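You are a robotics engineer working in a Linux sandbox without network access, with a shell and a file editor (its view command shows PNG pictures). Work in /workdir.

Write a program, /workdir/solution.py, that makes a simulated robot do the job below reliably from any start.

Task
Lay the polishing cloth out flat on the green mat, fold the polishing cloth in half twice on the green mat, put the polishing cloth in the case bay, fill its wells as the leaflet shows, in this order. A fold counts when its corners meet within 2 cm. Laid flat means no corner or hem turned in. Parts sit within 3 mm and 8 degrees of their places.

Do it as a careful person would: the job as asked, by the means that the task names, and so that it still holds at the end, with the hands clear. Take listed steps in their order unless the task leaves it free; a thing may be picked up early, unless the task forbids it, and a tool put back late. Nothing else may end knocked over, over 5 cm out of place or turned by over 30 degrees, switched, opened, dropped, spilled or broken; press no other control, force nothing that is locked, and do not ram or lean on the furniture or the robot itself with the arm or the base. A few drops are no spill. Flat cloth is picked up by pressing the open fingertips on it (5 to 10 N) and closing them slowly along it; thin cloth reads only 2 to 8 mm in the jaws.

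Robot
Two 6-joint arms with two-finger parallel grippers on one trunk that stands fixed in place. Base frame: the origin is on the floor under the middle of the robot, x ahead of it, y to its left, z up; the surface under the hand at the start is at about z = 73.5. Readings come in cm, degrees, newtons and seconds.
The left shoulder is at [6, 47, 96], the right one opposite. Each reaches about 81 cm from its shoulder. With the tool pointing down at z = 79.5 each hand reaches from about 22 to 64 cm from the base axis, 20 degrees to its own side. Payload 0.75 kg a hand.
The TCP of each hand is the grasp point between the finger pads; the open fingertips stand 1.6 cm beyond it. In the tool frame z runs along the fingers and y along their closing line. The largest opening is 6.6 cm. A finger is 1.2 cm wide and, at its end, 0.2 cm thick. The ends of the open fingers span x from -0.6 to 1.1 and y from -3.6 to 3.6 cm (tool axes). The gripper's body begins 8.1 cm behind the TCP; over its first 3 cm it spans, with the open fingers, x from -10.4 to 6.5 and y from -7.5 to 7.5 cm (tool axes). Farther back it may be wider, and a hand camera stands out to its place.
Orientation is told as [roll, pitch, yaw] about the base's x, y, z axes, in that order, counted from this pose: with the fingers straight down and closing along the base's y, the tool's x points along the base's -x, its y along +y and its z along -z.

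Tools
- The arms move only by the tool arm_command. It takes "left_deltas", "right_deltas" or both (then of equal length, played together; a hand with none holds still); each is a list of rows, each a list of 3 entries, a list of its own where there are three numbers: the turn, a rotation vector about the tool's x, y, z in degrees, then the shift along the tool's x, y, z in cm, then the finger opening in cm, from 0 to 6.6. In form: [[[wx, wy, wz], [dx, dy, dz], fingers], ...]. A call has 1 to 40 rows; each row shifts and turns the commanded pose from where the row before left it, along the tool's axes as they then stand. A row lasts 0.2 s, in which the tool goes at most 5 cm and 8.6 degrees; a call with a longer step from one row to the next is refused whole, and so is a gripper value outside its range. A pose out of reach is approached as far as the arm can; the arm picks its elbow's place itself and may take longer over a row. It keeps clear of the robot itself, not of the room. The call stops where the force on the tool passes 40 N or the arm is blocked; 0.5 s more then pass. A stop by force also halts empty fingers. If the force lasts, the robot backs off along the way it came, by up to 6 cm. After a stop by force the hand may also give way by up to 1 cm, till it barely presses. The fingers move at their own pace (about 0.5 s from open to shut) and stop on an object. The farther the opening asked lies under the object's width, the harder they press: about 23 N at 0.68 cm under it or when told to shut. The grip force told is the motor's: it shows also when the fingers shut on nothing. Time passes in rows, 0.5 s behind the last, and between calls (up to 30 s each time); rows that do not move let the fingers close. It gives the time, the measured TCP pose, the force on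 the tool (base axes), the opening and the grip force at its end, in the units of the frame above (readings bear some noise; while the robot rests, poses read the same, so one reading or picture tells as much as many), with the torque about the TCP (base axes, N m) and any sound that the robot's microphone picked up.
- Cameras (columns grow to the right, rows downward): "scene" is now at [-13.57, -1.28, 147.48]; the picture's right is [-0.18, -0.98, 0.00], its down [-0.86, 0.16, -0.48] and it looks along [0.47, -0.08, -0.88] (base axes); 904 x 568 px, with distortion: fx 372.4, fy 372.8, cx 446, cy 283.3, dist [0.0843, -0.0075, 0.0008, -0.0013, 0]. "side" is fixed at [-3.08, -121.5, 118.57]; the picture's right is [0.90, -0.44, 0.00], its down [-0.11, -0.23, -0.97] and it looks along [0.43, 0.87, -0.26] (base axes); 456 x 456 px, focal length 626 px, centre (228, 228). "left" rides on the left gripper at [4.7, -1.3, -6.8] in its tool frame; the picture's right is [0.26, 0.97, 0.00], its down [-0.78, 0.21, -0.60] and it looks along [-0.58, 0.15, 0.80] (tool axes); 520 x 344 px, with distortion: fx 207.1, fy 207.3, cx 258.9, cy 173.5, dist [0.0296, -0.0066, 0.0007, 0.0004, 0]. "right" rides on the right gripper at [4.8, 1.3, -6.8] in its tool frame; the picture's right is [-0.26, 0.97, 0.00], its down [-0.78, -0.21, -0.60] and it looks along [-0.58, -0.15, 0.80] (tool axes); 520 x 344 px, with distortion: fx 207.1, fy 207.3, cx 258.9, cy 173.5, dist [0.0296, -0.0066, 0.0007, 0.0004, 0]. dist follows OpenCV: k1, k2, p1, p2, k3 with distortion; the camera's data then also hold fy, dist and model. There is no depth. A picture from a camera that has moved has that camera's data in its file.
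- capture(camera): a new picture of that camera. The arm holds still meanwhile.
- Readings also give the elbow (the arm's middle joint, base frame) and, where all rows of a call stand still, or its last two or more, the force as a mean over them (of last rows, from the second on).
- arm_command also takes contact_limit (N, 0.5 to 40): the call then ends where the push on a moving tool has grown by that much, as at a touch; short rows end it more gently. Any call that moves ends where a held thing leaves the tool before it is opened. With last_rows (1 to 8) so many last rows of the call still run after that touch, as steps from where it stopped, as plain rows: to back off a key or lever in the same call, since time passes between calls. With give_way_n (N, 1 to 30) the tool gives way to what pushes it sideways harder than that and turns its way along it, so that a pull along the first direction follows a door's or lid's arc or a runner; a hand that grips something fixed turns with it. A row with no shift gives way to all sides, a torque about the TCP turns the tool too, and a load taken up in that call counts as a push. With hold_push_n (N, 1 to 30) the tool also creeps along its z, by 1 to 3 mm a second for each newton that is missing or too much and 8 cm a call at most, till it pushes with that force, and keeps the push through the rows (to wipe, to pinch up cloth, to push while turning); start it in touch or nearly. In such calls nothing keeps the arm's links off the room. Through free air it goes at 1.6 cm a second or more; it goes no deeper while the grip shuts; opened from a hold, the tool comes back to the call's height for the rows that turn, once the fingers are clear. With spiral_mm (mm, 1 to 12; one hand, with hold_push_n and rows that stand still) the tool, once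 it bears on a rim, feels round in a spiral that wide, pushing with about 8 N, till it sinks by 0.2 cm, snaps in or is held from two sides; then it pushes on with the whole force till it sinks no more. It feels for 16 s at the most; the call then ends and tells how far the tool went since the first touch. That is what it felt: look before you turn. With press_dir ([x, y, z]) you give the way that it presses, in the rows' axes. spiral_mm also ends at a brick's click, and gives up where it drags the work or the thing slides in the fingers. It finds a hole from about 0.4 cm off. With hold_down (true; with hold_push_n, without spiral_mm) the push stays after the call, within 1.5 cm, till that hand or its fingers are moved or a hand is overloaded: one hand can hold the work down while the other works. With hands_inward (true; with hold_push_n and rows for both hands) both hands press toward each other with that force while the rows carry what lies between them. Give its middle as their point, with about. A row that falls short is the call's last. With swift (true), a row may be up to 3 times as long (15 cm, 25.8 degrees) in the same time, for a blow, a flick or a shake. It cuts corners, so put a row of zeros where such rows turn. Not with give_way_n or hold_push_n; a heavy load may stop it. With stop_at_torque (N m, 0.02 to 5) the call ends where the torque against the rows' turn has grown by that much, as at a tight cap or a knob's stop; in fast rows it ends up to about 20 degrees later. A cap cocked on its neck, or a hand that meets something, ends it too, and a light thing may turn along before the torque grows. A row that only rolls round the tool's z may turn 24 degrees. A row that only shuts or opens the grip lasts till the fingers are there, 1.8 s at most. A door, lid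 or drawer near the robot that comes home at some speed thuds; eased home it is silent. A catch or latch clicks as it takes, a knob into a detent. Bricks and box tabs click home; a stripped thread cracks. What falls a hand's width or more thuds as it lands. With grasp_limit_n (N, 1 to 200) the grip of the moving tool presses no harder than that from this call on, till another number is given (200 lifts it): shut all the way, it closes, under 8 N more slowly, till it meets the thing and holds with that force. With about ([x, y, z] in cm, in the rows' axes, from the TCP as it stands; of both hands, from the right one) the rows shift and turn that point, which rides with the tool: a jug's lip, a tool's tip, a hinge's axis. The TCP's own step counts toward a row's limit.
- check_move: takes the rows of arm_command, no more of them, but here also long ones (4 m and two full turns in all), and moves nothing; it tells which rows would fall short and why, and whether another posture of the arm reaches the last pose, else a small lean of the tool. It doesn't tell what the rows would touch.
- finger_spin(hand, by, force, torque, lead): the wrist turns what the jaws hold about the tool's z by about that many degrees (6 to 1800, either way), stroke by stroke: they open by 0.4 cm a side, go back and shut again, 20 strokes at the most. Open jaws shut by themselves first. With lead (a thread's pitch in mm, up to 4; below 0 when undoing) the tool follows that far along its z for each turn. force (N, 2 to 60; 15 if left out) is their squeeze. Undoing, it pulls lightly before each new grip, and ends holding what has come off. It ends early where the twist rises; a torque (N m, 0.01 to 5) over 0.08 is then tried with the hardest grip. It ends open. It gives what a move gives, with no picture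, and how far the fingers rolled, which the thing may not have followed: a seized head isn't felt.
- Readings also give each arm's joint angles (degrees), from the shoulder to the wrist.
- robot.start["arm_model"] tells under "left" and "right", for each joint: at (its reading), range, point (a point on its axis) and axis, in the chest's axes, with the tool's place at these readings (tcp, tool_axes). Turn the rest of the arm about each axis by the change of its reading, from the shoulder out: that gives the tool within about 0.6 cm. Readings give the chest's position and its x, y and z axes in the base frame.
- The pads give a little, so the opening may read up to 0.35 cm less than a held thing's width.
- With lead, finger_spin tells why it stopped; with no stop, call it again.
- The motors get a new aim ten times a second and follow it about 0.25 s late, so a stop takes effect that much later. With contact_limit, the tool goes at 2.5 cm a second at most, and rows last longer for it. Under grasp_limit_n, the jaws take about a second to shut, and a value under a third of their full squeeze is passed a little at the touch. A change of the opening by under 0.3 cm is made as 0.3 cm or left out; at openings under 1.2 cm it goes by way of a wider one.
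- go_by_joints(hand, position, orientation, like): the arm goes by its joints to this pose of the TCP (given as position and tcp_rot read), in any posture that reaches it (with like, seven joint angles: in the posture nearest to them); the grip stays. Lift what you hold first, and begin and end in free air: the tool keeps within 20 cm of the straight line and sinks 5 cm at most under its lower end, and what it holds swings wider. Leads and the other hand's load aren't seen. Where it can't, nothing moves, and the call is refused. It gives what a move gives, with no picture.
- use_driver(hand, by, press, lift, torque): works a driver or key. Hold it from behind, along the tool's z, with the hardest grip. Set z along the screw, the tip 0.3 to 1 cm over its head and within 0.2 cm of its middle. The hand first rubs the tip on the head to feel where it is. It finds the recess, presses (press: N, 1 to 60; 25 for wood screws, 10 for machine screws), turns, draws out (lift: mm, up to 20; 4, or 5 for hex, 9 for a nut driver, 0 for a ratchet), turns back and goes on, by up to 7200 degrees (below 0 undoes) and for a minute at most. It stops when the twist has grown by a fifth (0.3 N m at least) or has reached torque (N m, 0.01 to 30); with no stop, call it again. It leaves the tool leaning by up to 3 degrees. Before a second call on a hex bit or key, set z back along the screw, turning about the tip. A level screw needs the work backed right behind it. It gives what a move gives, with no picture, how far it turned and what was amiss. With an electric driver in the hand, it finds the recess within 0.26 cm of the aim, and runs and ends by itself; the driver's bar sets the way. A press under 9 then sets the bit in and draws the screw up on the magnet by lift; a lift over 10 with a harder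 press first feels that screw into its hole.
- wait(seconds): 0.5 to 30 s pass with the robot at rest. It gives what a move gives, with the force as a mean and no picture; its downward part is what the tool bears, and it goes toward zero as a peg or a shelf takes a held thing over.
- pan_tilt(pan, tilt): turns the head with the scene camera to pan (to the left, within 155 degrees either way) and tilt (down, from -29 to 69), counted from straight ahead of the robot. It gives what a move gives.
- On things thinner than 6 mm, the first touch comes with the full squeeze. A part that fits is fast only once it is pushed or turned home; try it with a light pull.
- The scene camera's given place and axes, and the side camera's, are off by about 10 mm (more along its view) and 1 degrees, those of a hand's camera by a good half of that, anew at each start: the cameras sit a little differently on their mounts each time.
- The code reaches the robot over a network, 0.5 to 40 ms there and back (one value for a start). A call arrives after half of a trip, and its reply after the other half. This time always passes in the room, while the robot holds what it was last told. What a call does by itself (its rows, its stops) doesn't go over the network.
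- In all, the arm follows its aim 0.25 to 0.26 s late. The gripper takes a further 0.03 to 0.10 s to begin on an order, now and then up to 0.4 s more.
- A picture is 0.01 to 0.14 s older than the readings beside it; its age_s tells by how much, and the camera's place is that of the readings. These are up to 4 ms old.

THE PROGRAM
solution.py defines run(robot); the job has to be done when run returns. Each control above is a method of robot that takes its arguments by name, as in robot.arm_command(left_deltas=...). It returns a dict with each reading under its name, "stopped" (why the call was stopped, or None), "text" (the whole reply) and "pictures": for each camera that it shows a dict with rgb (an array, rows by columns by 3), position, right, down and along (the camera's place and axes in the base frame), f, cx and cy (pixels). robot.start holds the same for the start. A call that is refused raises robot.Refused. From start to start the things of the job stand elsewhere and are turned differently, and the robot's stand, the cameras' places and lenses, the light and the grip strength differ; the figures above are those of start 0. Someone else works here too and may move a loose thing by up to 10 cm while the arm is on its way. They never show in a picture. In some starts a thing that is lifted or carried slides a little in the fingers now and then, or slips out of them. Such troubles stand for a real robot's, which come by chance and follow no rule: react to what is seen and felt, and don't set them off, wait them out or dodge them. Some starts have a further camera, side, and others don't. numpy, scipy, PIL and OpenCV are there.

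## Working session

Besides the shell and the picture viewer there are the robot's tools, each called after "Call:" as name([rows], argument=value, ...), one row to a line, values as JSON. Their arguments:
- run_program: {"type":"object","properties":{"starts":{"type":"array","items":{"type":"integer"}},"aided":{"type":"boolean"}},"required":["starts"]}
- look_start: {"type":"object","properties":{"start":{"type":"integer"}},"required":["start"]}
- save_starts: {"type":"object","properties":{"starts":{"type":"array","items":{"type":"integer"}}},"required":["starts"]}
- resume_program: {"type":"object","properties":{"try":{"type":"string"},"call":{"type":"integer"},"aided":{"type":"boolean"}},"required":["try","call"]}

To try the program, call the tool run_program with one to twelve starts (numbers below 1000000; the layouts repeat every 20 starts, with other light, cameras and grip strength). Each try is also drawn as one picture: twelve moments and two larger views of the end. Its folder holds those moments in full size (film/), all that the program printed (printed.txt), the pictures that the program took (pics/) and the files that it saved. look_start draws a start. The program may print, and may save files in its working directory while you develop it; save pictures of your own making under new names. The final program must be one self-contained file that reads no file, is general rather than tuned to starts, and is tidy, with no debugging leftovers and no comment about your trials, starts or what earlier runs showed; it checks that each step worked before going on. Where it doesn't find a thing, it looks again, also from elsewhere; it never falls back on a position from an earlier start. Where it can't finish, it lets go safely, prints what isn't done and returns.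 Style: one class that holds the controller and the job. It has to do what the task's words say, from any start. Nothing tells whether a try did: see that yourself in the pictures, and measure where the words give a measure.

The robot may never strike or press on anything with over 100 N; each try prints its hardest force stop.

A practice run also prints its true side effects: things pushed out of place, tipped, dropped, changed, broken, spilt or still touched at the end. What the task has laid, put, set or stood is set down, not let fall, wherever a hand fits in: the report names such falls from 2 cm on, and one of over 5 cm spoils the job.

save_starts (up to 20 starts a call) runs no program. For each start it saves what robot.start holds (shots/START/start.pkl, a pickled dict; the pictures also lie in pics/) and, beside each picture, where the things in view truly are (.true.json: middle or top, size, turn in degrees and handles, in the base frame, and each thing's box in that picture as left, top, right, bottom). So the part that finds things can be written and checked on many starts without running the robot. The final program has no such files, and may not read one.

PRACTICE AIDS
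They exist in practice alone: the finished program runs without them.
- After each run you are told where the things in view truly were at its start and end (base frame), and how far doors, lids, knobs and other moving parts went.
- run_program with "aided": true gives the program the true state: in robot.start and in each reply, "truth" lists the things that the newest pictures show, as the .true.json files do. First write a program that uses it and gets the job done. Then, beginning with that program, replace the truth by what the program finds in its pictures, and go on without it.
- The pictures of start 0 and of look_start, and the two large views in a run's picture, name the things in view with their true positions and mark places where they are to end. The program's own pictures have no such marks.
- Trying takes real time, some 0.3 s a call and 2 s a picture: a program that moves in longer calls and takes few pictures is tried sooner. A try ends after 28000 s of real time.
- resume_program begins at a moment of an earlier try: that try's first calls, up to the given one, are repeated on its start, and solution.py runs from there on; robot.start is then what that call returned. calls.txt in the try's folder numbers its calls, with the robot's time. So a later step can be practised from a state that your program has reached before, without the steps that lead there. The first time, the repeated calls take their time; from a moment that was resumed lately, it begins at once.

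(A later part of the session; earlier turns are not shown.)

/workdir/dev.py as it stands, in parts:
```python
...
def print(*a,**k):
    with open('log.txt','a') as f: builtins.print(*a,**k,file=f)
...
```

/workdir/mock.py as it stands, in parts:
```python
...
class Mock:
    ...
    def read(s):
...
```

```bash
cd /workdir && sed -n '1,176p' src/40_cloth_hand.py
```

```text
    # ----------------------------------------------------- handling the cloth

    def surface(self, point):
        if np.abs((point - self.bay()) @ self.case_axes)[:2].max() < 10:
            return FLOOR_Z
        return MAT_Z if np.abs((point - self.mat) @ self.mat_axes)[:2].max() < MAT / 2 else TABLE_Z

    def corner_spot(self, hand, corner, inset, skew=0):
        """Where and how to pinch a corner with level fingertips, best across its middle line; or None."""
        point = corner["tip"] + toward(corner["yaw"]) * inset
        point = at_height(point, self.surface(point))
        x, y, _ = (corner["tip"] - self.mat) @ self.mat_axes
        if x < 0.7 - TABLE_EDGE or y > TABLE_END - 0.7:
            return None
        out = self.bearing(hand, point)
        options = []
        for change in range(-180, 180, 10):
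            yaw = corner["yaw"] + skew + change
            if abs(wrap(yaw - out)) > 130:
                continue
            way = np.sign(np.cos(np.radians(yaw - out)))
            for lean in range(0, 39 if way > 0 else 31, 2):
                if self.reaches(hand, point - UP * 1.2, tool_axes(yaw, lean * way)):
                    if min(self.clearance(point, tool_axes(yaw, lean * way), opening) for opening in (1, OPEN)) > 0.8:
                        options.append((lean / 2 + abs(wrap(change, 180)) + abs(wrap(yaw - out)) / 20, yaw, lean * way))
                    break
        return (point, tool_axes(*min(options)[1:])) if options else None

    def pressing_step(self, hand, point):
        """How far the command sinks for a few newtons more; the arm is softer farther out."""
        return np.clip(0.45 * (norm((point - self.shoulder[hand])[:2]) / 50) ** 2, 0.18, 0.45)

    def press(self, points, force, rise=9):
        """Sink the fingertips from just over {hand: point} till the force has risen and reads force, friction included."""
        free = {h: self.reading[h + "_ft_force"][2] for h in points}
        steps = {h: self.pressing_step(h, points[h]) for h in points}
        sunk = dict.fromkeys(points, 0)
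        while steps:
            before, way = {h: self.pose(h)[0] - points[h] for h in steps}, {}
            for h, off in before.items():
                step = steps[h] * (1.6 if off[2] > 0.9 and self.reading[h + "_ft_force"][2] - free[h] < 5 else 1)
                sunk[h] += step
                way[h] = (self.aim(h)[0] - UP * step - at_height(off, 0) * 0.6 * (off[2] > 0.6), self.aim(h)[1], None)
            self.play(self.route([way]))
            for h, off in before.items():
                read, height = self.reading[h + "_ft_force"][2], self.pose(h)[0][2] - points[h][2]
                stalled = off[2] - height < steps[h] / 2
                if read > max(force, free[h] + rise * (1 + 0.55 * (not stalled) + 0.8 * (height > 0.55))) or sunk[h] > 3.2:
                    del steps[h]

    def touch_down(self, spots, force=11):
        """Bring the fingertips down on {hand: (point, axes)} and press them on."""
        sinking, free = dict(spots), None
        for height in (3.2, 2.4, 1.8, 1.3):
            self.steer({h: (point + UP * height, axes) for h, (point, axes) in sinking.items()})
            free = free or {h: self.reading[h + "_ft_force"][2] for h in spots}
            sinking = {h: spot for h, spot in sinking.items() if self.reading[h + "_ft_force"][2] - free[h] < 16}
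            if not sinking:
                return
        self.press({h: point for h, (point, _) in sinking.items()}, force)

    def slide(self, goals):
        """Slide the pressing fingertips over the table to {hand: point}."""
        starts = {h: (self.pose(h)[0], *self.aim(h)) for h in goals}
        ways = {h: at_height(goals[h] - starts[h][0], 0) for h in goals}
        log = []
        for _ in range(30):
            rests = {h: at_height(goals[h] - self.pose(h)[0], 0) for h in goals}
            rests = {h: rest for h, rest in rests.items() if rest @ unit(ways[h]) > 0.15}
            log.append("/".join("%.1f,%.0f" % (norm(rest), self.reading[h + "_ft_force"][2]) for h, rest in rests.items()))
            if not rests:
                break
            most = max(map(norm, rests.values()))
            share, way = np.clip(0.7, 0.3 / most, 3 / most), {}
            for h, rest in rests.items():
                start, aimed, axes = starts[h]
                gone = at_height(self.pose(h)[0] - start, 0)
                drift = gone - unit(ways[h]) * (gone @ unit(ways[h]))
                point = at_height(self.aim(h)[0] + rest * share - drift * 0.5, self.pose(h)[0][2] + aimed[2] - start[2])
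                way[h] = (point, axes, None)
            if not self.play(self.route([way], 1)):
                break
        self.trace("slid " + " ".join(log), goals)

    def lift_off(self, *hands):
        """Take the sideways push off the pressing fingertips, then lift them."""
        ends = {h: (self.pose(h)[0], *self.aim(h)) for h in hands}
        self.play(self.route([{h: (at_height(end, aimed[2]), axes, None) for h, (end, aimed, axes) in ends.items()},
                              {h: (end + UP * 3.5, axes, None) for h, (end, _, axes) in ends.items()}], 0.9))

    def peek(self, tag):
        pass

    def holds_all(self):
        return all(map(self.holds, HANDS))

    def correct_touch(self, spots, tolerance):
        """Set pressing fingertips down anew where they have missed {hand: (point, axes)}."""
        for _ in range(2):
            misses = {h: at_height(spots[h][0] - self.pose(h)[0], 0) for h in spots}
            aims = {h: self.aim(h) for h in spots if norm(misses[h]) > tolerance}
            self.trace("miss %s" % [m[:2].round(2) for m in misses.values()], [])
            if not aims:
                return
            self.play(self.route([{h: (point + misses[h] * share + UP * lift, axes, None) for h, (point, axes) in aims.items()}
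                                  for share, lift in ((0, 2.6), (1, 2.6), (1, 0))], 0.7))

    def pinch(self, spots, force, tolerance=0.6):
        """Press the open fingers on {hand: (point, axes)}, shut them and lift a little; True if all hold."""
        self.touch_down(spots, force)
        self.correct_touch(spots, tolerance)
        light = {h: point for h, (point, _) in spots.items() if self.reading[h + "_ft_force"][2] < force - 1}
        self.press(light, force, 0)
        self.trace("down off %s" % [(self.pose(h)[0] - spots[h][0]).round(2) for h in spots], spots)
        self.peek("down")
        if any(norm(self.pose(h)[0] - spots[h][0]) > 3.5 for h in spots):
            self.lift_off(*spots)
            return False
        eased = {h: (self.aim(h)[0] + UP * 0.6 * self.pressing_step(h, spots[h][0]), self.aim(h)[1], 0) for h in spots}
        if not self.play(self.route([eased, eased])):
            self.press({h: point for h, (point, _) in spots.items()}, force)
            self.grip({h: [0, 0] for h in spots})
        self.play(self.route([{h: (point + UP * 2.6, axes, 0) for h, (point, axes) in spots.items()}], 0.8))
        self.grip({h: [0] for h in spots})
        self.trace("pinch", spots)
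        self.peek("up")
        return all(map(self.holds, spots))

    def corner_spots(self, corners, inset, skew=0):
        """Spots for pinching {hand: corner} with the grippers clear of each other, or None."""
        spots = {h: self.corner_spot(h, corner, inset, skew) for h, corner in corners.items()}
        if None in spots.values():
            return None
        return spots if self.hands_apart(*(spots.get(h, self.pose(h)) for h in HANDS)) > 2 else None

    def take_corners(self, told, inset=INSET):
        """Pinch {hand: corner} and lift them a little; False if one cannot be had.

        Close to its tip a pinch takes all layers of a corner, farther in only the top one. A hand's camera can
        mistake a raised fold for the corner, so every other try goes by the place told where the two differ much.
        """
        self.tried = self.tried[-6:] + [c["tip"] for c in told.values()]
        doubts, corners = {h: self.own_doubt(told[h]) for h in told}, told
        for more, skew, wary in ((0, 0, False), (0.3, 0, True), (0.5, 40, False), (0.8, -40, True)):
            spots = self.corner_spots(corners, inset + more, skew)
            if spots is None:
                return False
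            self.approach({h: (point + UP * 4.5, axes) for h, (point, axes) in spots.items()}, OPEN)
            corners = {h: self.corner_from_hand(h, told[h]) for h in corners}
            if None in corners.values():
                return False
            corners = {h: told[h] if wary and norm(c["tip"] - told[h]["tip"]) > 1.8 else c for h, c in corners.items()}
            spots = self.corner_spots(corners, inset + more, skew) or spots
            for h in spots:
                self.grip_turn[h] = yaw_of(spots[h][1]) - corners[h]["yaw"]
                self.grip_doubt[h] = min(self.own_doubt(corners[h]), doubts[h])
            self.approach({h: (point + UP * 4, axes) for h, (point, axes) in spots.items()}, 4.6 + 2 * more)
            if self.pinch(spots, 12.5):
                return True
            corners = {h: corners[h] for h in corners if not self.holds(h)}
        return False

    def held_station(self, hand, point, inward, least=0):
        """The station at which the held corner's middle line points inward, as far as the wrist turns."""
        yaw, out = self.station(hand)[1], self.bearing(hand, point)
        return point, np.clip(yaw + wrap(inward + self.grip_turn[hand] - yaw), out - 140, out + 140), least

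    def let_go(self, *hands, opening=5.5, away=0):
        """Open the fingers, shift them by away and lift them off the cloth."""
        self.let_go_at = [(self.pose(h)[0], self.grip_doubt[h]) for h in hands if self.holds(h)]
        self.grip({h: np.minimum([2, 4, 5.5, 5.5], opening) for h in hands})
        aims = {h: self.aim(h) for h in hands}
        self.play(self.route([{h: (point + away + UP * z, axes, None) for h, (point, axes) in aims.items()}
                              for z in (0, 5.5)], 1.7))
```

```bash
cd /workdir && for r in runs/123_start864 runs/123_start870 runs/123_start866; do echo $r; grep -a -A9 "\] far " $r/log.txt | cut -c1-250 | head -24; done
```

```text
runs/123_start864
[120] far left scene [-3.09  3.01  0.1 ] [-17.57   2.93   0.1 ] t=167.7
[135] slid 1.8,14 1.9,8 1.0,7 0.6,8 0.5,8 0.2,8  t=180.2 | l at [-6.1  3.   0.3] lag [-2.8 -1.  -1.5] yaw 2 lean 8 F [13.2, -5.9, 9.1] op 4.62 gf 0.8
[138] R bare 1.15 t=183.8
[140] hem [-3.35  3.    0.1 ] fold [-17.95   2.92   0.1 ] width 14.60 t=185.6
[149] miss [array([-0.19,  0.12]), array([-0.05,  0.16])] t=193.2
[150] miss [array([-0.06, -0.03]), array([-0.08,  0.15])] t=195.5
[150] down off [array([0.06, 0.03, 0.1 ]), array([ 0.08, -0.15, -0.03])] t=195.5 | l at [-3.4  3.   0.2] lag [-0.1  0.3 -1.7] yaw 0 lean 6 F [-4.1, 4.2, 13.2] op 4.31 gf 2.0 | r at [-17.2   2.8   0.3] lag [-0.3  0.1 -0.9] yaw 0 lean 30 F [-5.8, -14.0
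R p l0.20 r0.00
[153] pinch t=199.3 | l at [-3.9  3.4  1.3] lag [ 0.5 -0.4  1.4] yaw 1 lean 5 F [0.0, 1.0, -4.3] op 0.2 gf 18.9 | r at [-17.2   2.5   1.4] lag [-0.1  0.5  1.5] yaw 1 lean 30 F [4.9, 13.8, -7.0] op 0.0 gf 26.0
    area 412 sides 15.7 28.9 over -0.6 | [-2.1 16.2] y-139 a88 b0.3 r16,32 d0.1 | [ -2.3 -10.5] y138 a86 b0.2 r14,17 d0.1 | [-16.9  17.6] y-50 a88 b0.4 r30,16 d0.2 | [-17.3 -11.5] y48 a89 b0.4 r16,30 d0.3
--
[264] far left scene [-3.48  3.49  0.1 ] [-18.04   3.05   0.1 ] t=339.8
[277] slid 1.8,13 1.8,8 1.2,7 1.0,8  t=350.8 | l at [-6.5  3.3  0.3] lag [-2.1 -1.4 -1.5] yaw 3 lean 6 F [7.4, -1.4, 8.1] op 4.6 gf 0.7
[280] R bare 2.00 t=354.3
[282] hem [-3.65  3.49  0.1 ] fold [-18.44   3.04   0.1 ] width 14.80 t=356.1
[291] miss [array([0.1 , 0.13]), array([0.04, 0.08])] t=363.0
[291] down off [array([-0.1 , -0.13,  0.07]), array([-0.04, -0.08, -0.03])] t=363.0 | l at [-3.8  3.4  0.2] lag [ 0.  -0.4 -1.8] yaw 2 lean 4 F [-10.8, 9.4, 17.0] op 4.31 gf 2.2 | r at [-17.8   3.    0.3] lag [-0.4 -0.2 -1.3] yaw 2 lean 26 F [-4.7, -
R p l0.18 r0.26
[294] pinch t=367.0 | l at [-4.4  4.3  1.6] lag [ 0.6 -0.8  1.1] yaw 1 lean 3 F [0.0, 0.2, -2.8] op 0.18 gf 24.5 | r at [-17.7   2.7   1.7] lag [-0.   0.3  1.2] yaw 2 lean 26 F [3.8, 13.7, -6.0] op 0.26 gf 33.3
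[294] apart 3.1 t=367.0 | l at [-4.4  4.3  1.6] lag [ 0.6 -0.8  1.1] yaw 1 lean 3 F [0.0, 0.2, -2.8] op 0.18 gf 24.5 | r at [-17.7   2.7   1.7] lag [-0.   0.3  1.2] yaw 2 lean 26 F [3.8, 13.7, -6.0] op 0.26 gf 33.3
[294] R square at [-9.    1.99  0.  ] 0 cost 10 rolls [-9. 21.] t=367.0
runs/123_start870
[168] far left scene [2.67 2.87 0.1 ] [-12.44   2.58   0.1 ] t=223.9
[183] slid 1.9,16 1.8,9 0.9,9 0.5,10 0.3,10 0.3,9  t=236.0 | l at [-0.3  2.9  0.3] lag [-2.2 -0.5 -1.5] yaw 3 lean 2 F [10.2, -1.3, 10.8] op 4.62 gf 0.6
[186] R bare 1.55 t=239.4
[188] hem [2.33 2.86 0.1 ] fold [-12.48   2.58   0.1 ] width 14.81 t=241.2
[197] miss [array([-0.07, -0.24]), array([-0.49, -0.32])] t=248.2
[198] miss [array([-0.08, -0.05]), array([-0.27,  0.13])] t=250.5
[199] down off [array([0.1 , 0.03, 0.12]), array([ 0.15, -0.16,  0.11])] t=252.9 | l at [2.3 2.9 0.2] lag [ 0.3  0.2 -1. ] yaw 1 lean 0 F [-11.9, 10.4, 13.6] op 4.29 gf 0.1 | r at [-11.7   2.4   0.5] lag [-0.7  0.  -1.7] yaw 31 lean 33 F [-4.7, -15.3
R p l0.15 r0.20
[202] pinch t=256.5 | l at [1.8 2.8 1.6] lag [0.4 0.1 1.1] yaw 1 lean 1 F [10.3, -7.5, -5.8] op 0.15 gf 32.9 | r at [-11.8   2.    1.2] lag [0.  0.6 1.7] yaw 31 lean 31 F [6.0, 20.5, -5.7] op 0.2 gf 33.4
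    area 398 sides 15.7 27.5 over -2.1 | [-12.4 -10.9] y44 a92 b0.3 r16,29 d0.2 | [ 2.5 16.1] y-138 a96 b0.4 r10,30 d0.6 | [-12.4  16.1] y-45 a90 b0.5 r29,16 d0.6 | [  3.2 -10.3] y146 a83 b0.5 r7,15 d0.7
--
[664] far left scene [2.   3.14 0.1 ] [-12.05   2.83   0.1 ] t=833.6
[678] slid 1.8,13 1.9,7 0.9,7 0.5,7 0.4,7 0.2,8  t=845.0 | l at [-1.2  3.1  0.3] lag [-2.3 -0.9 -1.1] yaw 3 lean 1 F [11.6, -2.3, 7.6] op 4.62 gf 0.5
[681] R bare 2.30 t=848.6
[683] hem [2.7  3.16 0.1 ] fold [-12.28   2.83   0.1 ] width 14.98 t=850.4
[692] miss [array([-0.15,  0.02]), array([-0.26, -0.48])] t=857.1
[693] miss [array([-0.16,  0.03]), array([-0.09,  0.11])] t=859.5
[693] down off [array([ 0.16, -0.03,  0.12]), array([ 0.09, -0.11,  0.24])] t=859.5 | l at [2.8 3.1 0.2] lag [-0.3  0.2 -1.2] yaw 1 lean 1 F [-7.4, 5.4, 12.7] op 4.33 gf 1.6 | r at [-11.5   2.7   0.6] lag [-0.3 -0.4 -2. ] yaw 31 lean 33 F [-5.5, -14.
R p l0.18 r0.18
[696] pinch t=863.2 | l at [2.1 3.7 1.3] lag [ 0.5 -0.5  1.4] yaw 2 lean 1 F [-0.5, 0.9, -6.2] op 0.18 gf 9.1 | r at [-11.2   2.    1.2] lag [-0.4  0.8  1.8] yaw 31 lean 31 F [1.4, 1.3, -6.2] op 0.18 gf 33.1
    area 402 sides 15.3 29.1 over -1.5 | [-11.1  16.4] y-45 a91 b0.4 r31,15 d0.4 | [-12.4 -11.3] y42 a93 b0.4 r14,30 d0.5 | [  2.9 -11.1] y140 a84 b0.7 r12,16 d1.2 | [ 1.9 17.1] y-117 a113 b0.2 r15,5 d1.3
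--
[817] far left scene [3.01 3.26 0.1 ] [-11.96   3.27   0.1 ] t=1018.8
[831] slid 1.9,12 1.9,6 0.9,6 0.4,6 0.4,6 0.3,7  t=1030.3 | l at [-0.2  3.4  0.3] lag [-2.1 -1.1 -0.9] yaw 1 lean 1 F [11.1, -2.8, 6.9] op 4.6 gf 0.1
runs/123_start866
[124] far left scene [-1.62  0.31  0.1 ] [-16.58   0.1    0.1 ] t=160.7
[139] slid 1.8,17 1.9,12 1.3,9 0.8,10 0.4,10 0.3,12  t=172.9 | l at [-4.7  0.4  0.3] lag [-2.9 -0.7 -1.7] yaw 3 lean 2 F [12.4, -4.8, 11.4] op 4.62 gf 0.5
[142] R bare 1.30 t=176.5
[144] hem [-1.82  0.31  0.1 ] fold [-16.48   0.1    0.1 ] width 14.66 t=178.2
[153] miss [array([-0.06, -0.04]), array([-0.17, -0.35])] t=185.4
[154] miss [array([-0.07, -0.02]), array([ 0.1 , -0.05])] t=188.3
[154] down off [array([0.07, 0.02, 0.1 ]), array([-0.1 ,  0.05, -0.  ])] t=188.3 | l at [-1.9  0.3  0.2] lag [ 0.1  0.5 -1.8] yaw 1 lean 0 F [-9.1, 9.8, 18.4] op 4.34 gf 1.0 | r at [-15.9   0.2   0.3] lag [-0.4 -0.2 -1.2] yaw 1 lean 26 F [-5.6, -14.6
R p l0.20 r0.29
[157] pinch t=192.2 | l at [-2.2  0.7  1.5] lag [ 0.3 -0.4  1.2] yaw 1 lean 2 F [6.5, -5.3, -4.9] op 0.2 gf 21.4 | r at [-16.1  -0.3   1.1] lag [0.3 0.5 1.8] yaw 1 lean 26 F [-0.2, 2.9, -7.0] op 0.29 gf 14.2
[157] apart 3.4 t=192.2 | l at [-2.2  0.7  1.5] lag [ 0.3 -0.4  1.2] yaw 1 lean 2 F [6.5, -5.3, -4.9] op 0.2 gf 21.4 | r at [-16.1  -0.3   1.1] lag [0.3 0.5 1.8] yaw 1 lean 26 F [-0.2, 2.9, -7.0] op 0.29 gf 14.2
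```

```bash
cd /workdir && cat > tmp/f2s.py <<'EOF'
import glob,re,sys,numpy as np
rows=[]
for r in sorted(glob.glob('runs/1[12][0-9]_start*')):
    try: L=open(r+'/log.txt',errors='ignore').read().split('\n')
    except: continue
    b=int(r[5:8]); st=int(r.split('start')[1])
    if b<int(sys.argv[1]): continue
    for i,l in enumerate(L):
        m=re.search(r'\] hem \[(.*?)\] fold \[(.*?)\] width ([\d.]+)',l)
        if not m: continue
        fold=np.array(m[2].split(),float); hem=np.array(m[1].split(),float); w=float(m[3])
        d=next((x for x in L[i:i+9] if 'down off' in x),None); p=next((x for x in L[i:i+12] if '] pinch t=' in x),None)
        if not d or not p: continue
        offs=[np.array(a.replace(',',' ').split(),float) for a in re.findall(r'array\(\[(.*?)\]\)',d)]
        hs=re.findall(r'\| (.) at \[(.*?)\] lag \[(.*?)\] yaw (-?\d+) lean (\d+) F \[(.*?)\] op ([\d.]+)',d); ps=re.findall(r'\| (.) at \[(.*?)\] lag \[(.*?)\] yaw (-?\d+) lean (\d+) F \[(.*?)\] op ([\d.]+)',p)
        if len(hs)<2 or len(ps)<2: continue
        bare=[float(x.split('bare ')[1].split()[0]) for x in L[max(0,i-4):i] if 'R bare ' in x]
        n=hs[1]; at=np.array(n[1].split(),float)
        res=next((x for x in L[i:i+40] if x.startswith('R fold_again')),'')
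        sp=re.search(r'SP ([\d.]+)',res)
        f1=next((x for x in L[i::-1] if x.startswith('R fold_once')),''); nth=sum(x.startswith('R fold_once') for x in L[:i])
        print(b,st,'L%-2d'%(st%20),'n%d'%nth,n[0],'OP %.2f'%float(ps[1][6]),'far %.2f'%float(ps[0][6]),'ins %.2f'%(at-fold)[0],'z %.2f'%offs[1][2],'yaw',n[3],'lean',n[4],'Fz %.0f'%float(n[5].split(',')[2]),'lagz %.1f'%float(n[2].split()[2]),'w %.2f'%w,'bare',bare[-1:] ,'fx %.1f'%fold[0],'SP',sp and sp[1])
EOF
python3 tmp/f2s.py 119 | cut -c1-170; grep -n "def stands_crooked" -A24 src/70_parts.py; grep -n "def survey" -A45 src/60_parts_sight.py
```

```text
120 800 L0  n1 r OP 0.23 far 0.20 ins 0.61 z 0.12 yaw -1 lean 27 Fz 14 lagz -0.7 w 14.48 bare [2.2] fx -17.5 SP 4.67
120 800 L0  n2 r OP 0.23 far 0.16 ins 0.56 z 0.15 yaw -1 lean 26 Fz 14 lagz -1.4 w 14.47 bare [1.35] fx -18.2 SP 2.15
120 801 L1  n1 r OP 0.20 far 0.20 ins 0.64 z 0.06 yaw 22 lean 42 Fz 15 lagz -1.9 w 14.79 bare [1.8] fx -17.7 SP None
120 802 L2  n1 r OP 0.33 far 0.23 ins 0.86 z 0.14 yaw -0 lean 26 Fz 14 lagz -1.3 w 14.54 bare [0.95] fx -14.7 SP 1.58
120 803 L3  n2 r OP 0.24 far 0.26 ins 0.58 z -0.05 yaw 0 lean 27 Fz 17 lagz -1.5 w 14.69 bare [1.0] fx -14.5 SP 1.39
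120 804 L4  n1 r OP 0.25 far 0.16 ins 0.50 z 0.17 yaw 1 lean 30 Fz 12 lagz -1.2 w 14.54 bare [1.1] fx -18.1 SP 1.14
120 805 L5  n1 r OP 0.23 far 0.00 ins 0.74 z 0.16 yaw 20 lean 41 Fz 13 lagz -2.1 w 14.75 bare [1.35] fx -18.0 SP None
120 806 L6  n1 r OP 0.25 far 0.19 ins 0.82 z 0.08 yaw 2 lean 26 Fz 15 lagz -1.4 w 14.61 bare [2.25] fx -16.1 SP 1.32
120 807 L7  n1 l OP 0.19 far 0.14 ins 0.75 z 0.21 yaw 2 lean 35 Fz 14 lagz -1.8 w 13.84 bare [1.0] fx -17.4 SP None
120 808 L8  n1 r OP 0.00 far 0.17 ins 0.47 z 0.24 yaw 1 lean 30 Fz 12 lagz -1.2 w 14.65 bare [1.3] fx -12.9 SP None
120 809 L9  n1 r OP 0.19 far 0.16 ins 0.67 z 0.14 yaw 2 lean 26 Fz 16 lagz -1.7 w 14.49 bare [1.45] fx -13.5 SP None
120 810 L10 n1 r OP 0.27 far 0.27 ins 0.64 z 0.32 yaw 2 lean 26 Fz 14 lagz -0.5 w 14.86 bare [1.95] fx -16.6 SP 1.51
120 811 L11 n1 r OP 0.24 far 0.00 ins 0.33 z 0.11 yaw 4 lean 27 Fz 15 lagz -1.8 w 14.57 bare [1.35] fx -17.7 SP None
121 812 L12 n1 r OP 0.00 far 0.15 ins 0.31 z -0.10 yaw 1 lean 27 Fz 13 lagz -1.6 w 14.57 bare [1.4] fx -17.5 SP None
121 814 L14 n1 r OP 0.00 far 0.19 ins 0.53 z 0.39 yaw 21 lean 35 Fz 14 lagz -1.8 w 14.72 bare [1.2] fx -15.9 SP None
121 815 L15 n1 r OP 0.18 far 0.24 ins 0.71 z 0.09 yaw 22 lean 33 Fz 14 lagz -1.6 w 14.63 bare [1.1] fx -17.5 SP None
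121 816 L16 n2 r OP 0.25 far 0.25 ins 0.49 z -0.00 yaw 0 lean 27 Fz 18 lagz -1.8 w 14.61 bare [1.9] fx -18.0 SP None
121 818 L18 n1 r OP 0.00 far 0.18 ins 0.57 z 0.14 yaw 1 lean 27 Fz 19 lagz -1.6 w 14.73 bare [1.15] fx -17.9 SP None
121 819 L19 n1 r OP 0.24 far 0.18 ins 0.57 z 0.27 yaw 2 lean 35 Fz 13 lagz -1.1 w 14.36 bare [3.0] fx -17.4 SP None
121 820 L0  n1 r OP 0.00 far 0.17 ins 0.43 z 0.02 yaw 1 lean 26 Fz 15 lagz -1.4 w 14.68 bare [1.4] fx -17.8 SP None
121 821 L1  n1 r OP 0.27 far 0.27 ins 0.53 z 0.21 yaw 23 lean 42 Fz 15 lagz -1.9 w 14.64 bare [1.7] fx -17.9 SP None
121 827 L7  n1 l OP 0.25 far 0.06 ins 0.72 z 0.22 yaw 1 lean 31 Fz 13 lagz -1.5 w 14.58 bare [1.55] fx -17.6 SP None
122 840 L0  n2 r OP 0.17 far 0.17 ins 0.69 z 0.23 yaw -2 lean 27 Fz 14 lagz -1.6 w 14.57 bare [1.55] fx -18.3 SP None
122 840 L0  n3 r OP 0.31 far 0.17 ins 0.66 z 0.20 yaw -1 lean 27 Fz 19 lagz -1.7 w 14.44 bare [1.45] fx -17.9 SP 1.24
122 842 L2  n1 r OP 0.30 far 0.23 ins 0.58 z 0.06 yaw 1 lean 27 Fz 18 lagz -1.8 w 14.66 bare [1.85] fx -15.5 SP None
122 844 L4  n1 r OP 0.27 far 0.22 ins 0.69 z 0.08 yaw 3 lean 31 Fz 14 lagz -1.4 w 14.49 bare [1.35] fx -18.0 SP None
122 844 L4  n2 r OP 0.30 far 0.22 ins 0.67 z 0.06 yaw 2 lean 31 Fz 14 lagz -1.3 w 14.67 bare [1.1] fx -18.2 SP 2.04
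122 846 L6  n1 r OP 0.22 far 0.17 ins 0.75 z 0.10 yaw 0 lean 27 Fz 18 lagz -1.8 w 14.68 bare [1.15] fx -15.9 SP None
122 846 L6  n2 r OP 0.24 far 0.19 ins 0.62 z 0.06 yaw 1 lean 27 Fz 14 lagz -1.2 w 14.85 bare [1.5] fx -15.8 SP 2.57
122 847 L7  n1 l OP 0.39 far 0.27 ins 0.48 z 0.17 yaw 1 lean 27 Fz 17 lagz -2.2 w 14.67 bare [1.35] fx -18.1 SP 1.86
122 850 L10 n1 r OP 0.30 far 0.27 ins 0.60 z 0.15 yaw -1 lean 26 Fz 15 lagz -0.8 w 14.52 bare [1.2] fx -13.2 SP None
122 856 L16 n1 r OP 0.25 far 0.25 ins 0.73 z -0.03 yaw 0 lean 27 Fz 12 lagz -1.2 w 14.51 bare [1.45] fx -18.0 SP None
122 856 L16 n2 r OP 0.28 far 0.20 ins 0.61 z -0.08 yaw 0 lean 26 Fz 13 lagz -1.7 w 14.67 bare [1.55] fx -18.0 SP 1.88
122 858 L18 n1 r OP 0.26 far 0.16 ins 0.71 z 0.12 yaw 2 lean 31 Fz 14 lagz -1.2 w 14.37 bare [1.5] fx -17.9 SP None
122 858 L18 n2 r OP 0.23 far 0.20 ins 0.59 z 0.11 yaw 2 lean 27 Fz 17 lagz -1.8 w 14.77 bare [1.05] fx -17.9 SP 3.77
122 859 L19 n1 r OP 0.27 far 0.24 ins 0.72 z 0.06 yaw 1 lean 31 Fz 17 lagz -0.7 w 14.57 bare [1.05] fx -17.9 SP None
122 859 L19 n2 r OP 0.30 far 0.24 ins 0.73 z 0.04 yaw 2 lean 27 Fz 15 lagz -1.8 w 14.86 bare [1.9] fx -17.8 SP 0.99
123 860 L0  n1 r OP 0.23 far 0.25 ins 0.81 z 0.19 yaw 1 lean 27 Fz 16 lagz -1.6 w 14.57 bare [1.55] fx -18.3 SP None
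123 862 L2  n1 r OP 0.23 far 0.25 ins 0.59 z 0.04 yaw 2 lean 26 Fz 14 lagz -1.3 w 14.53 bare [1.2] fx -14.5 SP None
123 863 L3  n1 r OP 0.17 far 0.24 ins 0.74 z 0.01 yaw 2 lean 27 Fz 14 lagz -1.6 w 14.58 bare [1.6] fx -13.6 SP None
123 863 L3  n2 r OP 0.28 far 0.17 ins 0.63 z -0.01 yaw 1 lean 26 Fz 15 lagz -1.4 w 14.73 bare [1.3] fx -13.8 SP None
123 864 L4  n1 r OP 0.00 far 0.20 ins 0.75 z -0.03 yaw 0 lean 30 Fz 14 lagz -0.9 w 14.60 bare [1.15] fx -17.9 SP None
123 864 L4  n2 r OP 0.26 far 0.18 ins 0.64 z -0.03 yaw 2 lean 26 Fz 13 lagz -1.3 w 14.80 bare [2.0] fx -18.4 SP None
123 865 L5  n1 r OP 0.21 far 0.18 ins 0.69 z 0.28 yaw 29 lean 35 Fz 15 lagz -2.7 w 14.73 bare [1.25] fx -18.3 SP None
123 866 L6  n1 r OP 0.29 far 0.20 ins 0.58 z -0.00 yaw 1 lean 26 Fz 15 lagz -1.2 w 14.66 bare [1.3] fx -16.5 SP None
123 867 L7  n1 l OP 0.18 far 0.15 ins 0.74 z 0.19 yaw 1 lean 31 Fz 18 lagz -1.8 w 14.18 bare [1.25] fx -17.2 SP None
123 867 L7  n2 l OP 0.67 far 0.15 ins 0.83 z 0.13 yaw -0 lean 26 Fz 15 lagz -1.4 w 14.70 bare [1.95] fx -17.5 SP None
123 867 L7  n4 l OP 0.22 far 0.15 ins 0.59 z 0.15 yaw 0 lean 31 Fz 13 lagz -1.1 w 14.67 bare [1.3] fx -17.5 SP None
123 868 L8  n1 r OP 0.30 far 0.20 ins 0.70 z 0.03 yaw -1 lean 27 Fz 15 lagz -1.8 w 14.68 bare [1.3] fx -14.6 SP None
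123 869 L9  n1 r OP 0.19 far 0.15 ins 0.70 z 0.08 yaw 2 lean 26 Fz 17 lagz -1.3 w 14.57 bare [1.4] fx -13.9 SP None
123 869 L9  n2 r OP 0.30 far 0.00 ins 0.45 z 0.02 yaw 3 lean 27 Fz 12 lagz -1.5 w 14.37 bare [2.5] fx -13.9 SP None
123 869 L9  n3 r OP 0.34 far 0.23 ins 0.78 z 0.26 yaw 1 lean 34 Fz 16 lagz -1.7 w 14.79 bare [1.6] fx -13.8 SP None
123 870 L10 n1 r OP 0.20 far 0.15 ins 0.78 z 0.11 yaw 31 lean 33 Fz 13 lagz -1.7 w 14.81 bare [1.55] fx -12.5 SP None
123 870 L10 n4 r OP 0.18 far 0.18 ins 0.78 z 0.24 yaw 31 lean 33 Fz 13 lagz -2.0 w 14.98 bare [2.3] fx -12.3 SP None
123 870 L10 n5 r OP 0.18 far 0.20 ins 0.70 z 0.20 yaw 30 lean 37 Fz 15 lagz -2.3 w 15.00 bare [1.7] fx -12.5 SP None
123 871 L11 n1 r OP 0.00 far 0.18 ins 0.51 z 0.04 yaw 2 lean 26 Fz 16 lagz -1.3 w 14.73 bare [1.5] fx -17.5 SP None
123 871 L11 n2 r OP 0.19 far 0.26 ins 0.36 z -0.09 yaw 1 lean 26 Fz 14 lagz -1.9 w 14.89 bare [1.75] fx -17.3 SP None
184:    def survey(self, held=None, crooked=None):
185-        """Find the case and the parts on the table, or crooked in their well; False if the case does not show."""
186-        for camera in self.scene_views():
187-            maps = self.colour_maps(camera)
188-            if self.find_case(camera, maps, self.on_mat(5, -38, CASE_Z) + grid(14, 16, 0.8), range(-40, 41, 5)):
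189-                break
190-        else:
191-            return False
192-        self.places = self.seats()
193-        for name in (name for name in PARTS if name not in self.seated + [held]):
194-            if not self.find_part(camera, maps, name) and name == crooked:
195-                self.find_part(camera, maps, name, self.seat(name) + grid(3, 3, 0.5))
196-        return True
197-
198-    def look_round(self, name):
199-        """Search for a part that the head does not see with the right hand's camera; False if it does not show."""
200-        for x, y in ((-17, -27), (-17, -47), (-2, -22), (-2, -52)):
201-            point = self.on_mat(x, y, TABLE_Z + 22)
202-            axes = self.leaning("right", point)
203-            if axes is not None:
204-                self.approach({"right": (point, axes)}, OPEN)
205-                camera = self.look("right")
206-                if self.find_part(camera, self.colour_maps(camera), name):
207-                    return True
208-        return False
209-
210-    def fit_cylinder(self, view, name):
211-        """How a part sits between the fingers by the edges of its rings: (foot, axis), or None if they do not show."""
212-        rgb = cv2.GaussianBlur(view["rgb"], (0, 0), 1)
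213-        level = cv2.GaussianBlur(rgb, (0, 0), 5).mean(-1, keepdims=True) + 12
214-        gx, gy = (cv2.Sobel(rgb, -1, *order, scale=1 / 8) / level for order in ((1, 0), (0, 1)))
215-        slopes = np.stack([(gy * gy).mean(-1), -2 * (gx * gy).mean(-1), (gx * gx).mean(-1)], -1)
216-        foot, axis = self.held
217-        near = unit(np.cross(axis, np.cross(view["at"] - foot, axis)))
218-        frame = np.stack([near, np.cross(axis, near), axis])
219-        arcs = [(z, radius, angle) for z, radius, half in PARTS[name]["rings"]
220-                for angle in np.linspace(-half, half, 20)]
221-        weights = np.array([2.0 if z == 0 or half == 180 else 1 for z, _, half in PARTS[name]["rings"]]).repeat(20)
222-        points = foot + np.array([toward(angle) * radius + UP * z for z, radius, angle in arcs]) @ frame
223-        along = np.array([toward(angle + 90) for _, _, angle in arcs]) @ frame
224-        u, v = unit(self.project(view, points + along * 1e-2) - self.project(view, points)).T
225-        change = np.zeros(4)
226-        for halves, counts in (((1.2, 0, 1.6, 24), (25, 1, 17, 17)), ((0.15, 0.1, 0.3, 3), (7, 5, 7, 7)),
227-                               ((0.05, 0.04, 0.1, 1), (5, 5, 5, 5))):
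228-            steps = np.meshgrid(*(np.linspace(-half, half, count) for half, count in zip(halves, counts)))
229-            changes = change + np.stack(steps, -1).reshape(-1, 4)
```

```bash
cd /workdir && for d in src_108 src_114; do echo == $d; sed -n '/def take_strip/,/def fold_again/p' $d/50_fold.py | tail -22; done; grep -n "def stands_crooked" -A22 src/6*.py; sed -i 's/runs\/1\[12\]\[0-9\]_start\*/runs\/*_start*/' tmp/f2s.py; python3 tmp/f2s.py 85 2>/dev/null | awk '$1<120' | grep -v "SP None" | awk '{print $7,$9,$11,$NF,$1,$2}' | sort -n | head -60 | column -c 200; ls runs | grep -c start
```

```text
== src_108
            self.trace("R bare %.2f" % bare, [])
            if bare > 0.85:
                break
        self.play(self.route([hover(near, 4)] * 3, 3))
        fold = self.edge_near(self.look(near), fold, across)
        if fold is None:
            return None
        spots = self.strip_spots(hem, fold, far)[1] or spots
        self.trace("hem %s fold %s width %.2f" % (hem - self.mat, fold - self.mat, (hem - fold) @ across), [])
        if not self.pinch(spots, 13, 0.2) and self.lenience:
            again = {h: spot for h, spot in spots.items() if not self.holds(h)}
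            self.play(self.route([{h: (point + UP * 4, axes, 4.3) for h, (point, axes) in again.items()}] * 3, 3))
            for h, (point, axes) in again.items():
                edge = self.edge_near(self.look(h), hem if h == far else fold, across)
                if edge is not None:
                    again[h] = (at_height(edge + across * (-0.25 if h == far else 0.75), point[2]), axes)
            if not self.pinch(again, 15, 0.2):
                return None
        both_layers = self.reading[near + "_opening"] > 0.215
        return heading(across) if self.holds_all() and (both_layers or self.lenience) else None

    def fold_again(self, sight):
== src_114

        The left hand leans toward the right one, so that their bodies pass each other.
        """
        span, axes = grip
        right = self.tilted("right", point, turn(UP * way) @ axes)
        for yaw, lean in ((-110, 35), (-112, 40), (-100, 40), (-90, 42), (-80, 45), (-70, 50)):
            left = self.tilted("left", point + toward(way + 90) * span, tool_axes(way + yaw, lean))
            if left and right and self.hands_apart(left, right) > 1.5:
                return {"left": left, "right": right}
        return None

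    def carry_end(self, grip, places, step=2.5):
        """Take the strip's end through places, each (the right hand's point, way); False if that fails."""
        here = self.aim("right")[0]
        places = [np.r_[here, heading(self.aim("left")[0] - here) - 90]] + [np.r_[point, way] for point, way in places]
        marks = [mark for a, b in zip(places, places[1:])
                 for mark in np.linspace(a, b, int(norm((b - a) * vec(1, 1, 1, 0.3)) / step) + 2)[1:]]
        poses = [self.end_poses(grip, mark[:3], mark[3]) for mark in marks]
        return (None not in poses and self.play(self.route([{h: pose[h] + (None,) for h in HANDS} for pose in poses], 4.95))
                and (self.holds_all() or self.SOLO))

    def fold_again(self, sight):
307:    def stands_crooked(self, name):
308-        """Whether the hand's camera, over the well, shows the part off its seat."""
309-        camera = self.look("right")
310-        change, seen = self.fit_to_case(camera, (7, 3, 2), vec(0.5, 0.5, 0.15, 0.3, 0.3, 0.7))
311-        camera = self.moved(camera, change)
312-        maps = self.colour_maps(camera)
313-        maps["slate"] -= maps["grey"]
314-        foot, likeness = self.search_part(camera, maps, name, self.seat(name) + grid(1.2, 1.2, 0.3))
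315-        self.trace("R stands %.2f seen %d like %.2f" % (norm(foot - self.seat(name)), seen, likeness), [])
316-        return likeness > 0.5 and norm(foot - self.seat(name)) > (1.2 if seen < 25 else 0.7 if "rings" in PARTS[name] else 0.3)
407
bash: column: command not found
```

```bash
cd /workdir && python3 tmp/f2s.py 60 2>/dev/null | awk '$1<120' | grep -v "SP None" | awk '{print $7,"far",$9,"ins",$11,"SP",$NF,$1,$2}' | sort -n | head -48 | paste - - - ; echo; grep -a -h "R stands" runs/*/log.txt | awk '{print $4,$6,$8}' | sort -rn | head -24 | paste - - - - - -; sed -n '/def find_part/,/def survey/p' src/60_parts_sight.py; sed -n '/^PARTS/,/^}/p' src/00_head.py
```

```text
0.00 far 0.18 ins 0.53 SP 3.72 111 700	0.00 far 0.26 ins 0.24 SP 5.98 111 718	0.22 far 0.26 ins 0.70 SP 1.92 109 666
0.22 far 0.70 ins 0.59 SP 2.06 107 618	0.23 far 0.23 ins 0.54 SP 2.24 109 662	0.23 far 0.26 ins 0.56 SP 4.59 107 605
0.24 far 0.15 ins 0.72 SP 3.02 111 706	0.24 far 0.18 ins 0.31 SP 2.16 107 611	0.25 far 0.25 ins 0.59 SP 1.40 109 671
0.25 far 0.27 ins 0.69 SP 1.36 107 606	0.26 far 0.16 ins 0.53 SP 2.14 107 618	0.26 far 0.22 ins 0.83 SP 1.48 107 609
0.26 far 0.26 ins 0.68 SP 1.44 107 600	0.27 far 0.15 ins 0.57 SP 6.19 111 719	0.28 far 0.17 ins 0.62 SP 2.44 111 704
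0.29 far 0.29 ins 0.66 SP 2.37 109 664	0.30 far 0.16 ins 0.68 SP 7.15 111 710	0.30 far 0.23 ins 0.30 SP 1.42 109 667
0.32 far 0.15 ins 0.68 SP 6.44 111 711	0.33 far 0.13 ins 0.60 SP 12.71 111 716	0.35 far 0.17 ins 0.68 SP 3.79 111 707
0.39 far 0.26 ins 0.70 SP 2.88 111 702		

1.49 83 0.23	1.03 62 0.25	0.80 23 0.44	0.68 43 0.32	0.59 75 0.22	0.47 79 0.43
0.41 24 0.79	0.39 42 0.78	0.38 64 0.31	0.36 51 0.79	0.35 48 0.77	0.35 24 0.80
0.33 31 0.79	0.32 50 0.77	0.32 42 0.77	0.31 40 0.87	0.31 24 0.80	0.30 86 0.80
0.30 40 0.79	0.28 59 0.29	0.28 51 0.77	0.28 47 0.30	0.26 40 0.86	0.23 47 0.83
    def find_part(self, camera, maps, name, feet=None):
        """Place a part by this picture, among these feet or else anywhere beside the case; False if it does not show."""
        if feet is None:
            feet = self.on_mat(-2, -34, TABLE_Z) + grid(22, 32, 0.5)
            feet = feet[(np.abs((feet - self.case) @ self.case_axes)[:, :2] > vec(10.5, 15.5)).any(1)]
        plain = 1 - self.covered(camera, self.places)
        foot, likeness = self.search_part(camera, {colour: values * plain for colour, values in maps.items()}, name, feet)
        self.trace("%s %.2f %s" % (name, likeness, foot - self.mat), [])
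        if likeness > 0.4:
            self.places[name] = (foot, UP)
        return likeness > 0.4

    def survey(self, held=None, crooked=None):
PARTS = {
    "dust blower": {
        "well": (7.2, -12.1, 1.27), "grip": 3.5,
        "bands": ((0, 3.4, 1.2, "red"), (3.4, 5.7, 1.8, "red"), (5.7, 8.8, 0.3, None))},
    "lens spray": {
        "well": (7.2, -7.1, 1.47), "grip": 3.6,
        "bands": ((0, 2.8, 1.4, None), (2.8, 6.4, 1.4, "cool"), (6.4, 8.8, 0.9, "blue")),
        "rings": ((0, 1.4, 70), (2.37, 1.41, 70), (5.0, 1.41, 60), (6.26, 0.94, 80), (8.8, 0.8, 180))},
    "dusting brush": {
        "well": (1.82, -12.1, 1.02), "grip": 2.8,
        "bands": ((0, 4.0, 0.95, "dark"), (4.0, 5.3, 0.8, None), (5.3, 7.2, 0.95, "brown")),
        "rings": ((0, 0.95, 70), (4.1, 0.8, 70), (5.3, 0.74, 70), (7.2, 0.68, 180))},
    "swab tube": {
        "well": (1.82, -7.1, 1.17), "grip": 4.2,
        "bands": ((0, 2.2, 1.1, None), (2.2, 4.9, 1.1, "dark"), (4.9, 6.5, 1.1, None), (6.5, 7.6, 1.15, "yellow")),
        "rings": ((0, 1.1, 70), (2.53, 1.11, 70), (5.1, 1.11, 60), (6.35, 1.16, 60), (7.55, 1.17, 180))},
    "grease pot": {
        "well": (-2.58, -9.6, 1.88), "grip": 2.1,
        "bands": ((0, 2.6, 1.78, None), (2.6, 3.6, 1.85, "slate")),
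        "rings": ((0, 1.8, 60), (2.6, 1.86, 60), (3.6, 1.85, 180))},
    "green filter": {
        "well": (-7.2, -12.1, 1.69), "grip": 1.9,
        "bands": ((0, 3.2, 1.6, "green"),), "rings": ((0, 1.6, 60), (3.2, 1.6, 180))},
    "red filter": {
        "well": (-7.2, -7.1, 1.69), "grip": 1.9,
        "bands": ((0, 3.2, 1.6, "red"),), "rings": ((0, 1.6, 60), (3.2, 1.6, 180))}}

BLOWER = (  # the outlines of the held dust blower's stem, bulb and nozzle, as (height, radius)
    ((0, 1.21), (0.05, 1.26), (2.5, 1.26)),
    ((2.5, 1.36), (3.2, 1.76), (4.2, 1.94), (5.2, 1.78), (5.7, 1.48), (6.2, 1.13), (7, 0.35)),
    ((7, 0.32), (8.68, 0.32), (8.8, 0.2)))
BULB, SQUEEZE = 4.4, 0.835          # the height of the bulb's middle, and how much narrower the pads make it

STEPS = ["lay the cloth flat", "fold it twice", "put it in the bay"] + ["seat the " + name for name in PARTS]


def vec(*values):
    return np.array(values, float)


def norm(v):
    return np.linalg.norm(v, axis=-1)


def unit(v):
    return v / np.maximum(norm(v), 1e-9)[..., None]


def turn(rotvec):
    return Rotation.from_rotvec(rotvec, degrees=True).as_matrix()


def rotvec(matrix):
    return Rotation.from_matrix(matrix).as_rotvec(degrees=True)


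def heading(v):
    return np.degrees(np.arctan2(v[1], v[0]))


def toward(angle):
    return vec(np.cos(np.radians(angle)), np.sin(np.radians(angle)), 0)


def wrap(angle, period=360.0):
    return (angle + period / 2) % period - period / 2


def above(value, limit, width):
    """A soft test: 0 well under the limit, 1 well over it."""
    return np.clip((value - limit) / width + 0.5, 0, 1)


def at_height(point, z):
    return vec(point[0], point[1], z)


def grid(half_x, half_y, step):
    """Level offsets round the origin."""
    x, y = np.meshgrid(*(np.arange(-half, half + step / 2, step) for half in (half_x, half_y)))
    return np.stack([x.ravel(), y.ravel(), np.zeros(x.size)], -1)


def yaw_of(axes):
    """The yaw of a tool once it is stood upright the shortest way."""
    upright = turn(unit(np.cross(axes[:, 2], -UP)) * lean_of(axes)) @ axes
    return heading(-upright[:, 0])


def lean_of(axes):
    return np.degrees(np.arccos(np.clip(-axes[2, 2], -1, 1)))


def tool_axes(yaw, lean=0.0):
    """Fingers down, leaning forward along yaw, closing level and across it."""
    return turn(UP * yaw) @ turn(vec(0, -lean, 0)) @ TOOL_DOWN


class Job:
    """The controller and the job."""

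    def __init__(self, robot):
        self.robot = robot
        self.reading = robot.start
        self.shoulder = {h: np.add(robot.start["arm_model"][h]["point"][1], robot.start["chest position"])
                         for h in HANDS}
        self.command = {h: self.read_tcp(h) for h in HANDS}
        self.opening = {h: OPEN for h in HANDS}
        self.arm_errors = {h: [] for h in HANDS}
        self.told_mount, self.mount = {}, {}
        for h in HANDS:
            camera = self.camera_of(robot.start["pictures"][h])
            point, axes = self.command[h]
            self.told_mount[h] = (axes.T @ (camera["at"] - point) - TIP, axes.T @ camera["axes"])
            self.mount[h] = self.told_mount[h]
        self.gains = {name: np.ones(3) for name in HANDS + ("scene",)}
        self.head_error, self.gaze, self.glancing = np.zeros(6), None, False
        self.mat, self.mat_axes = None, np.eye(3)
        self.grip_turn = {h: 0 for h in HANDS}
        self.grip_doubt = {h: np.inf for h in HANDS}
        self.let_go_at, self.tried = [], []
        self.line, self.fold_heading, self.true_crease, self.lenience = None, 0, False, 0
        self.held, self.lean = None, 0
        self.case, self.case_axes = None, np.eye(3)
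        self.places = {}
        self.seated = []
        self.done = []
```

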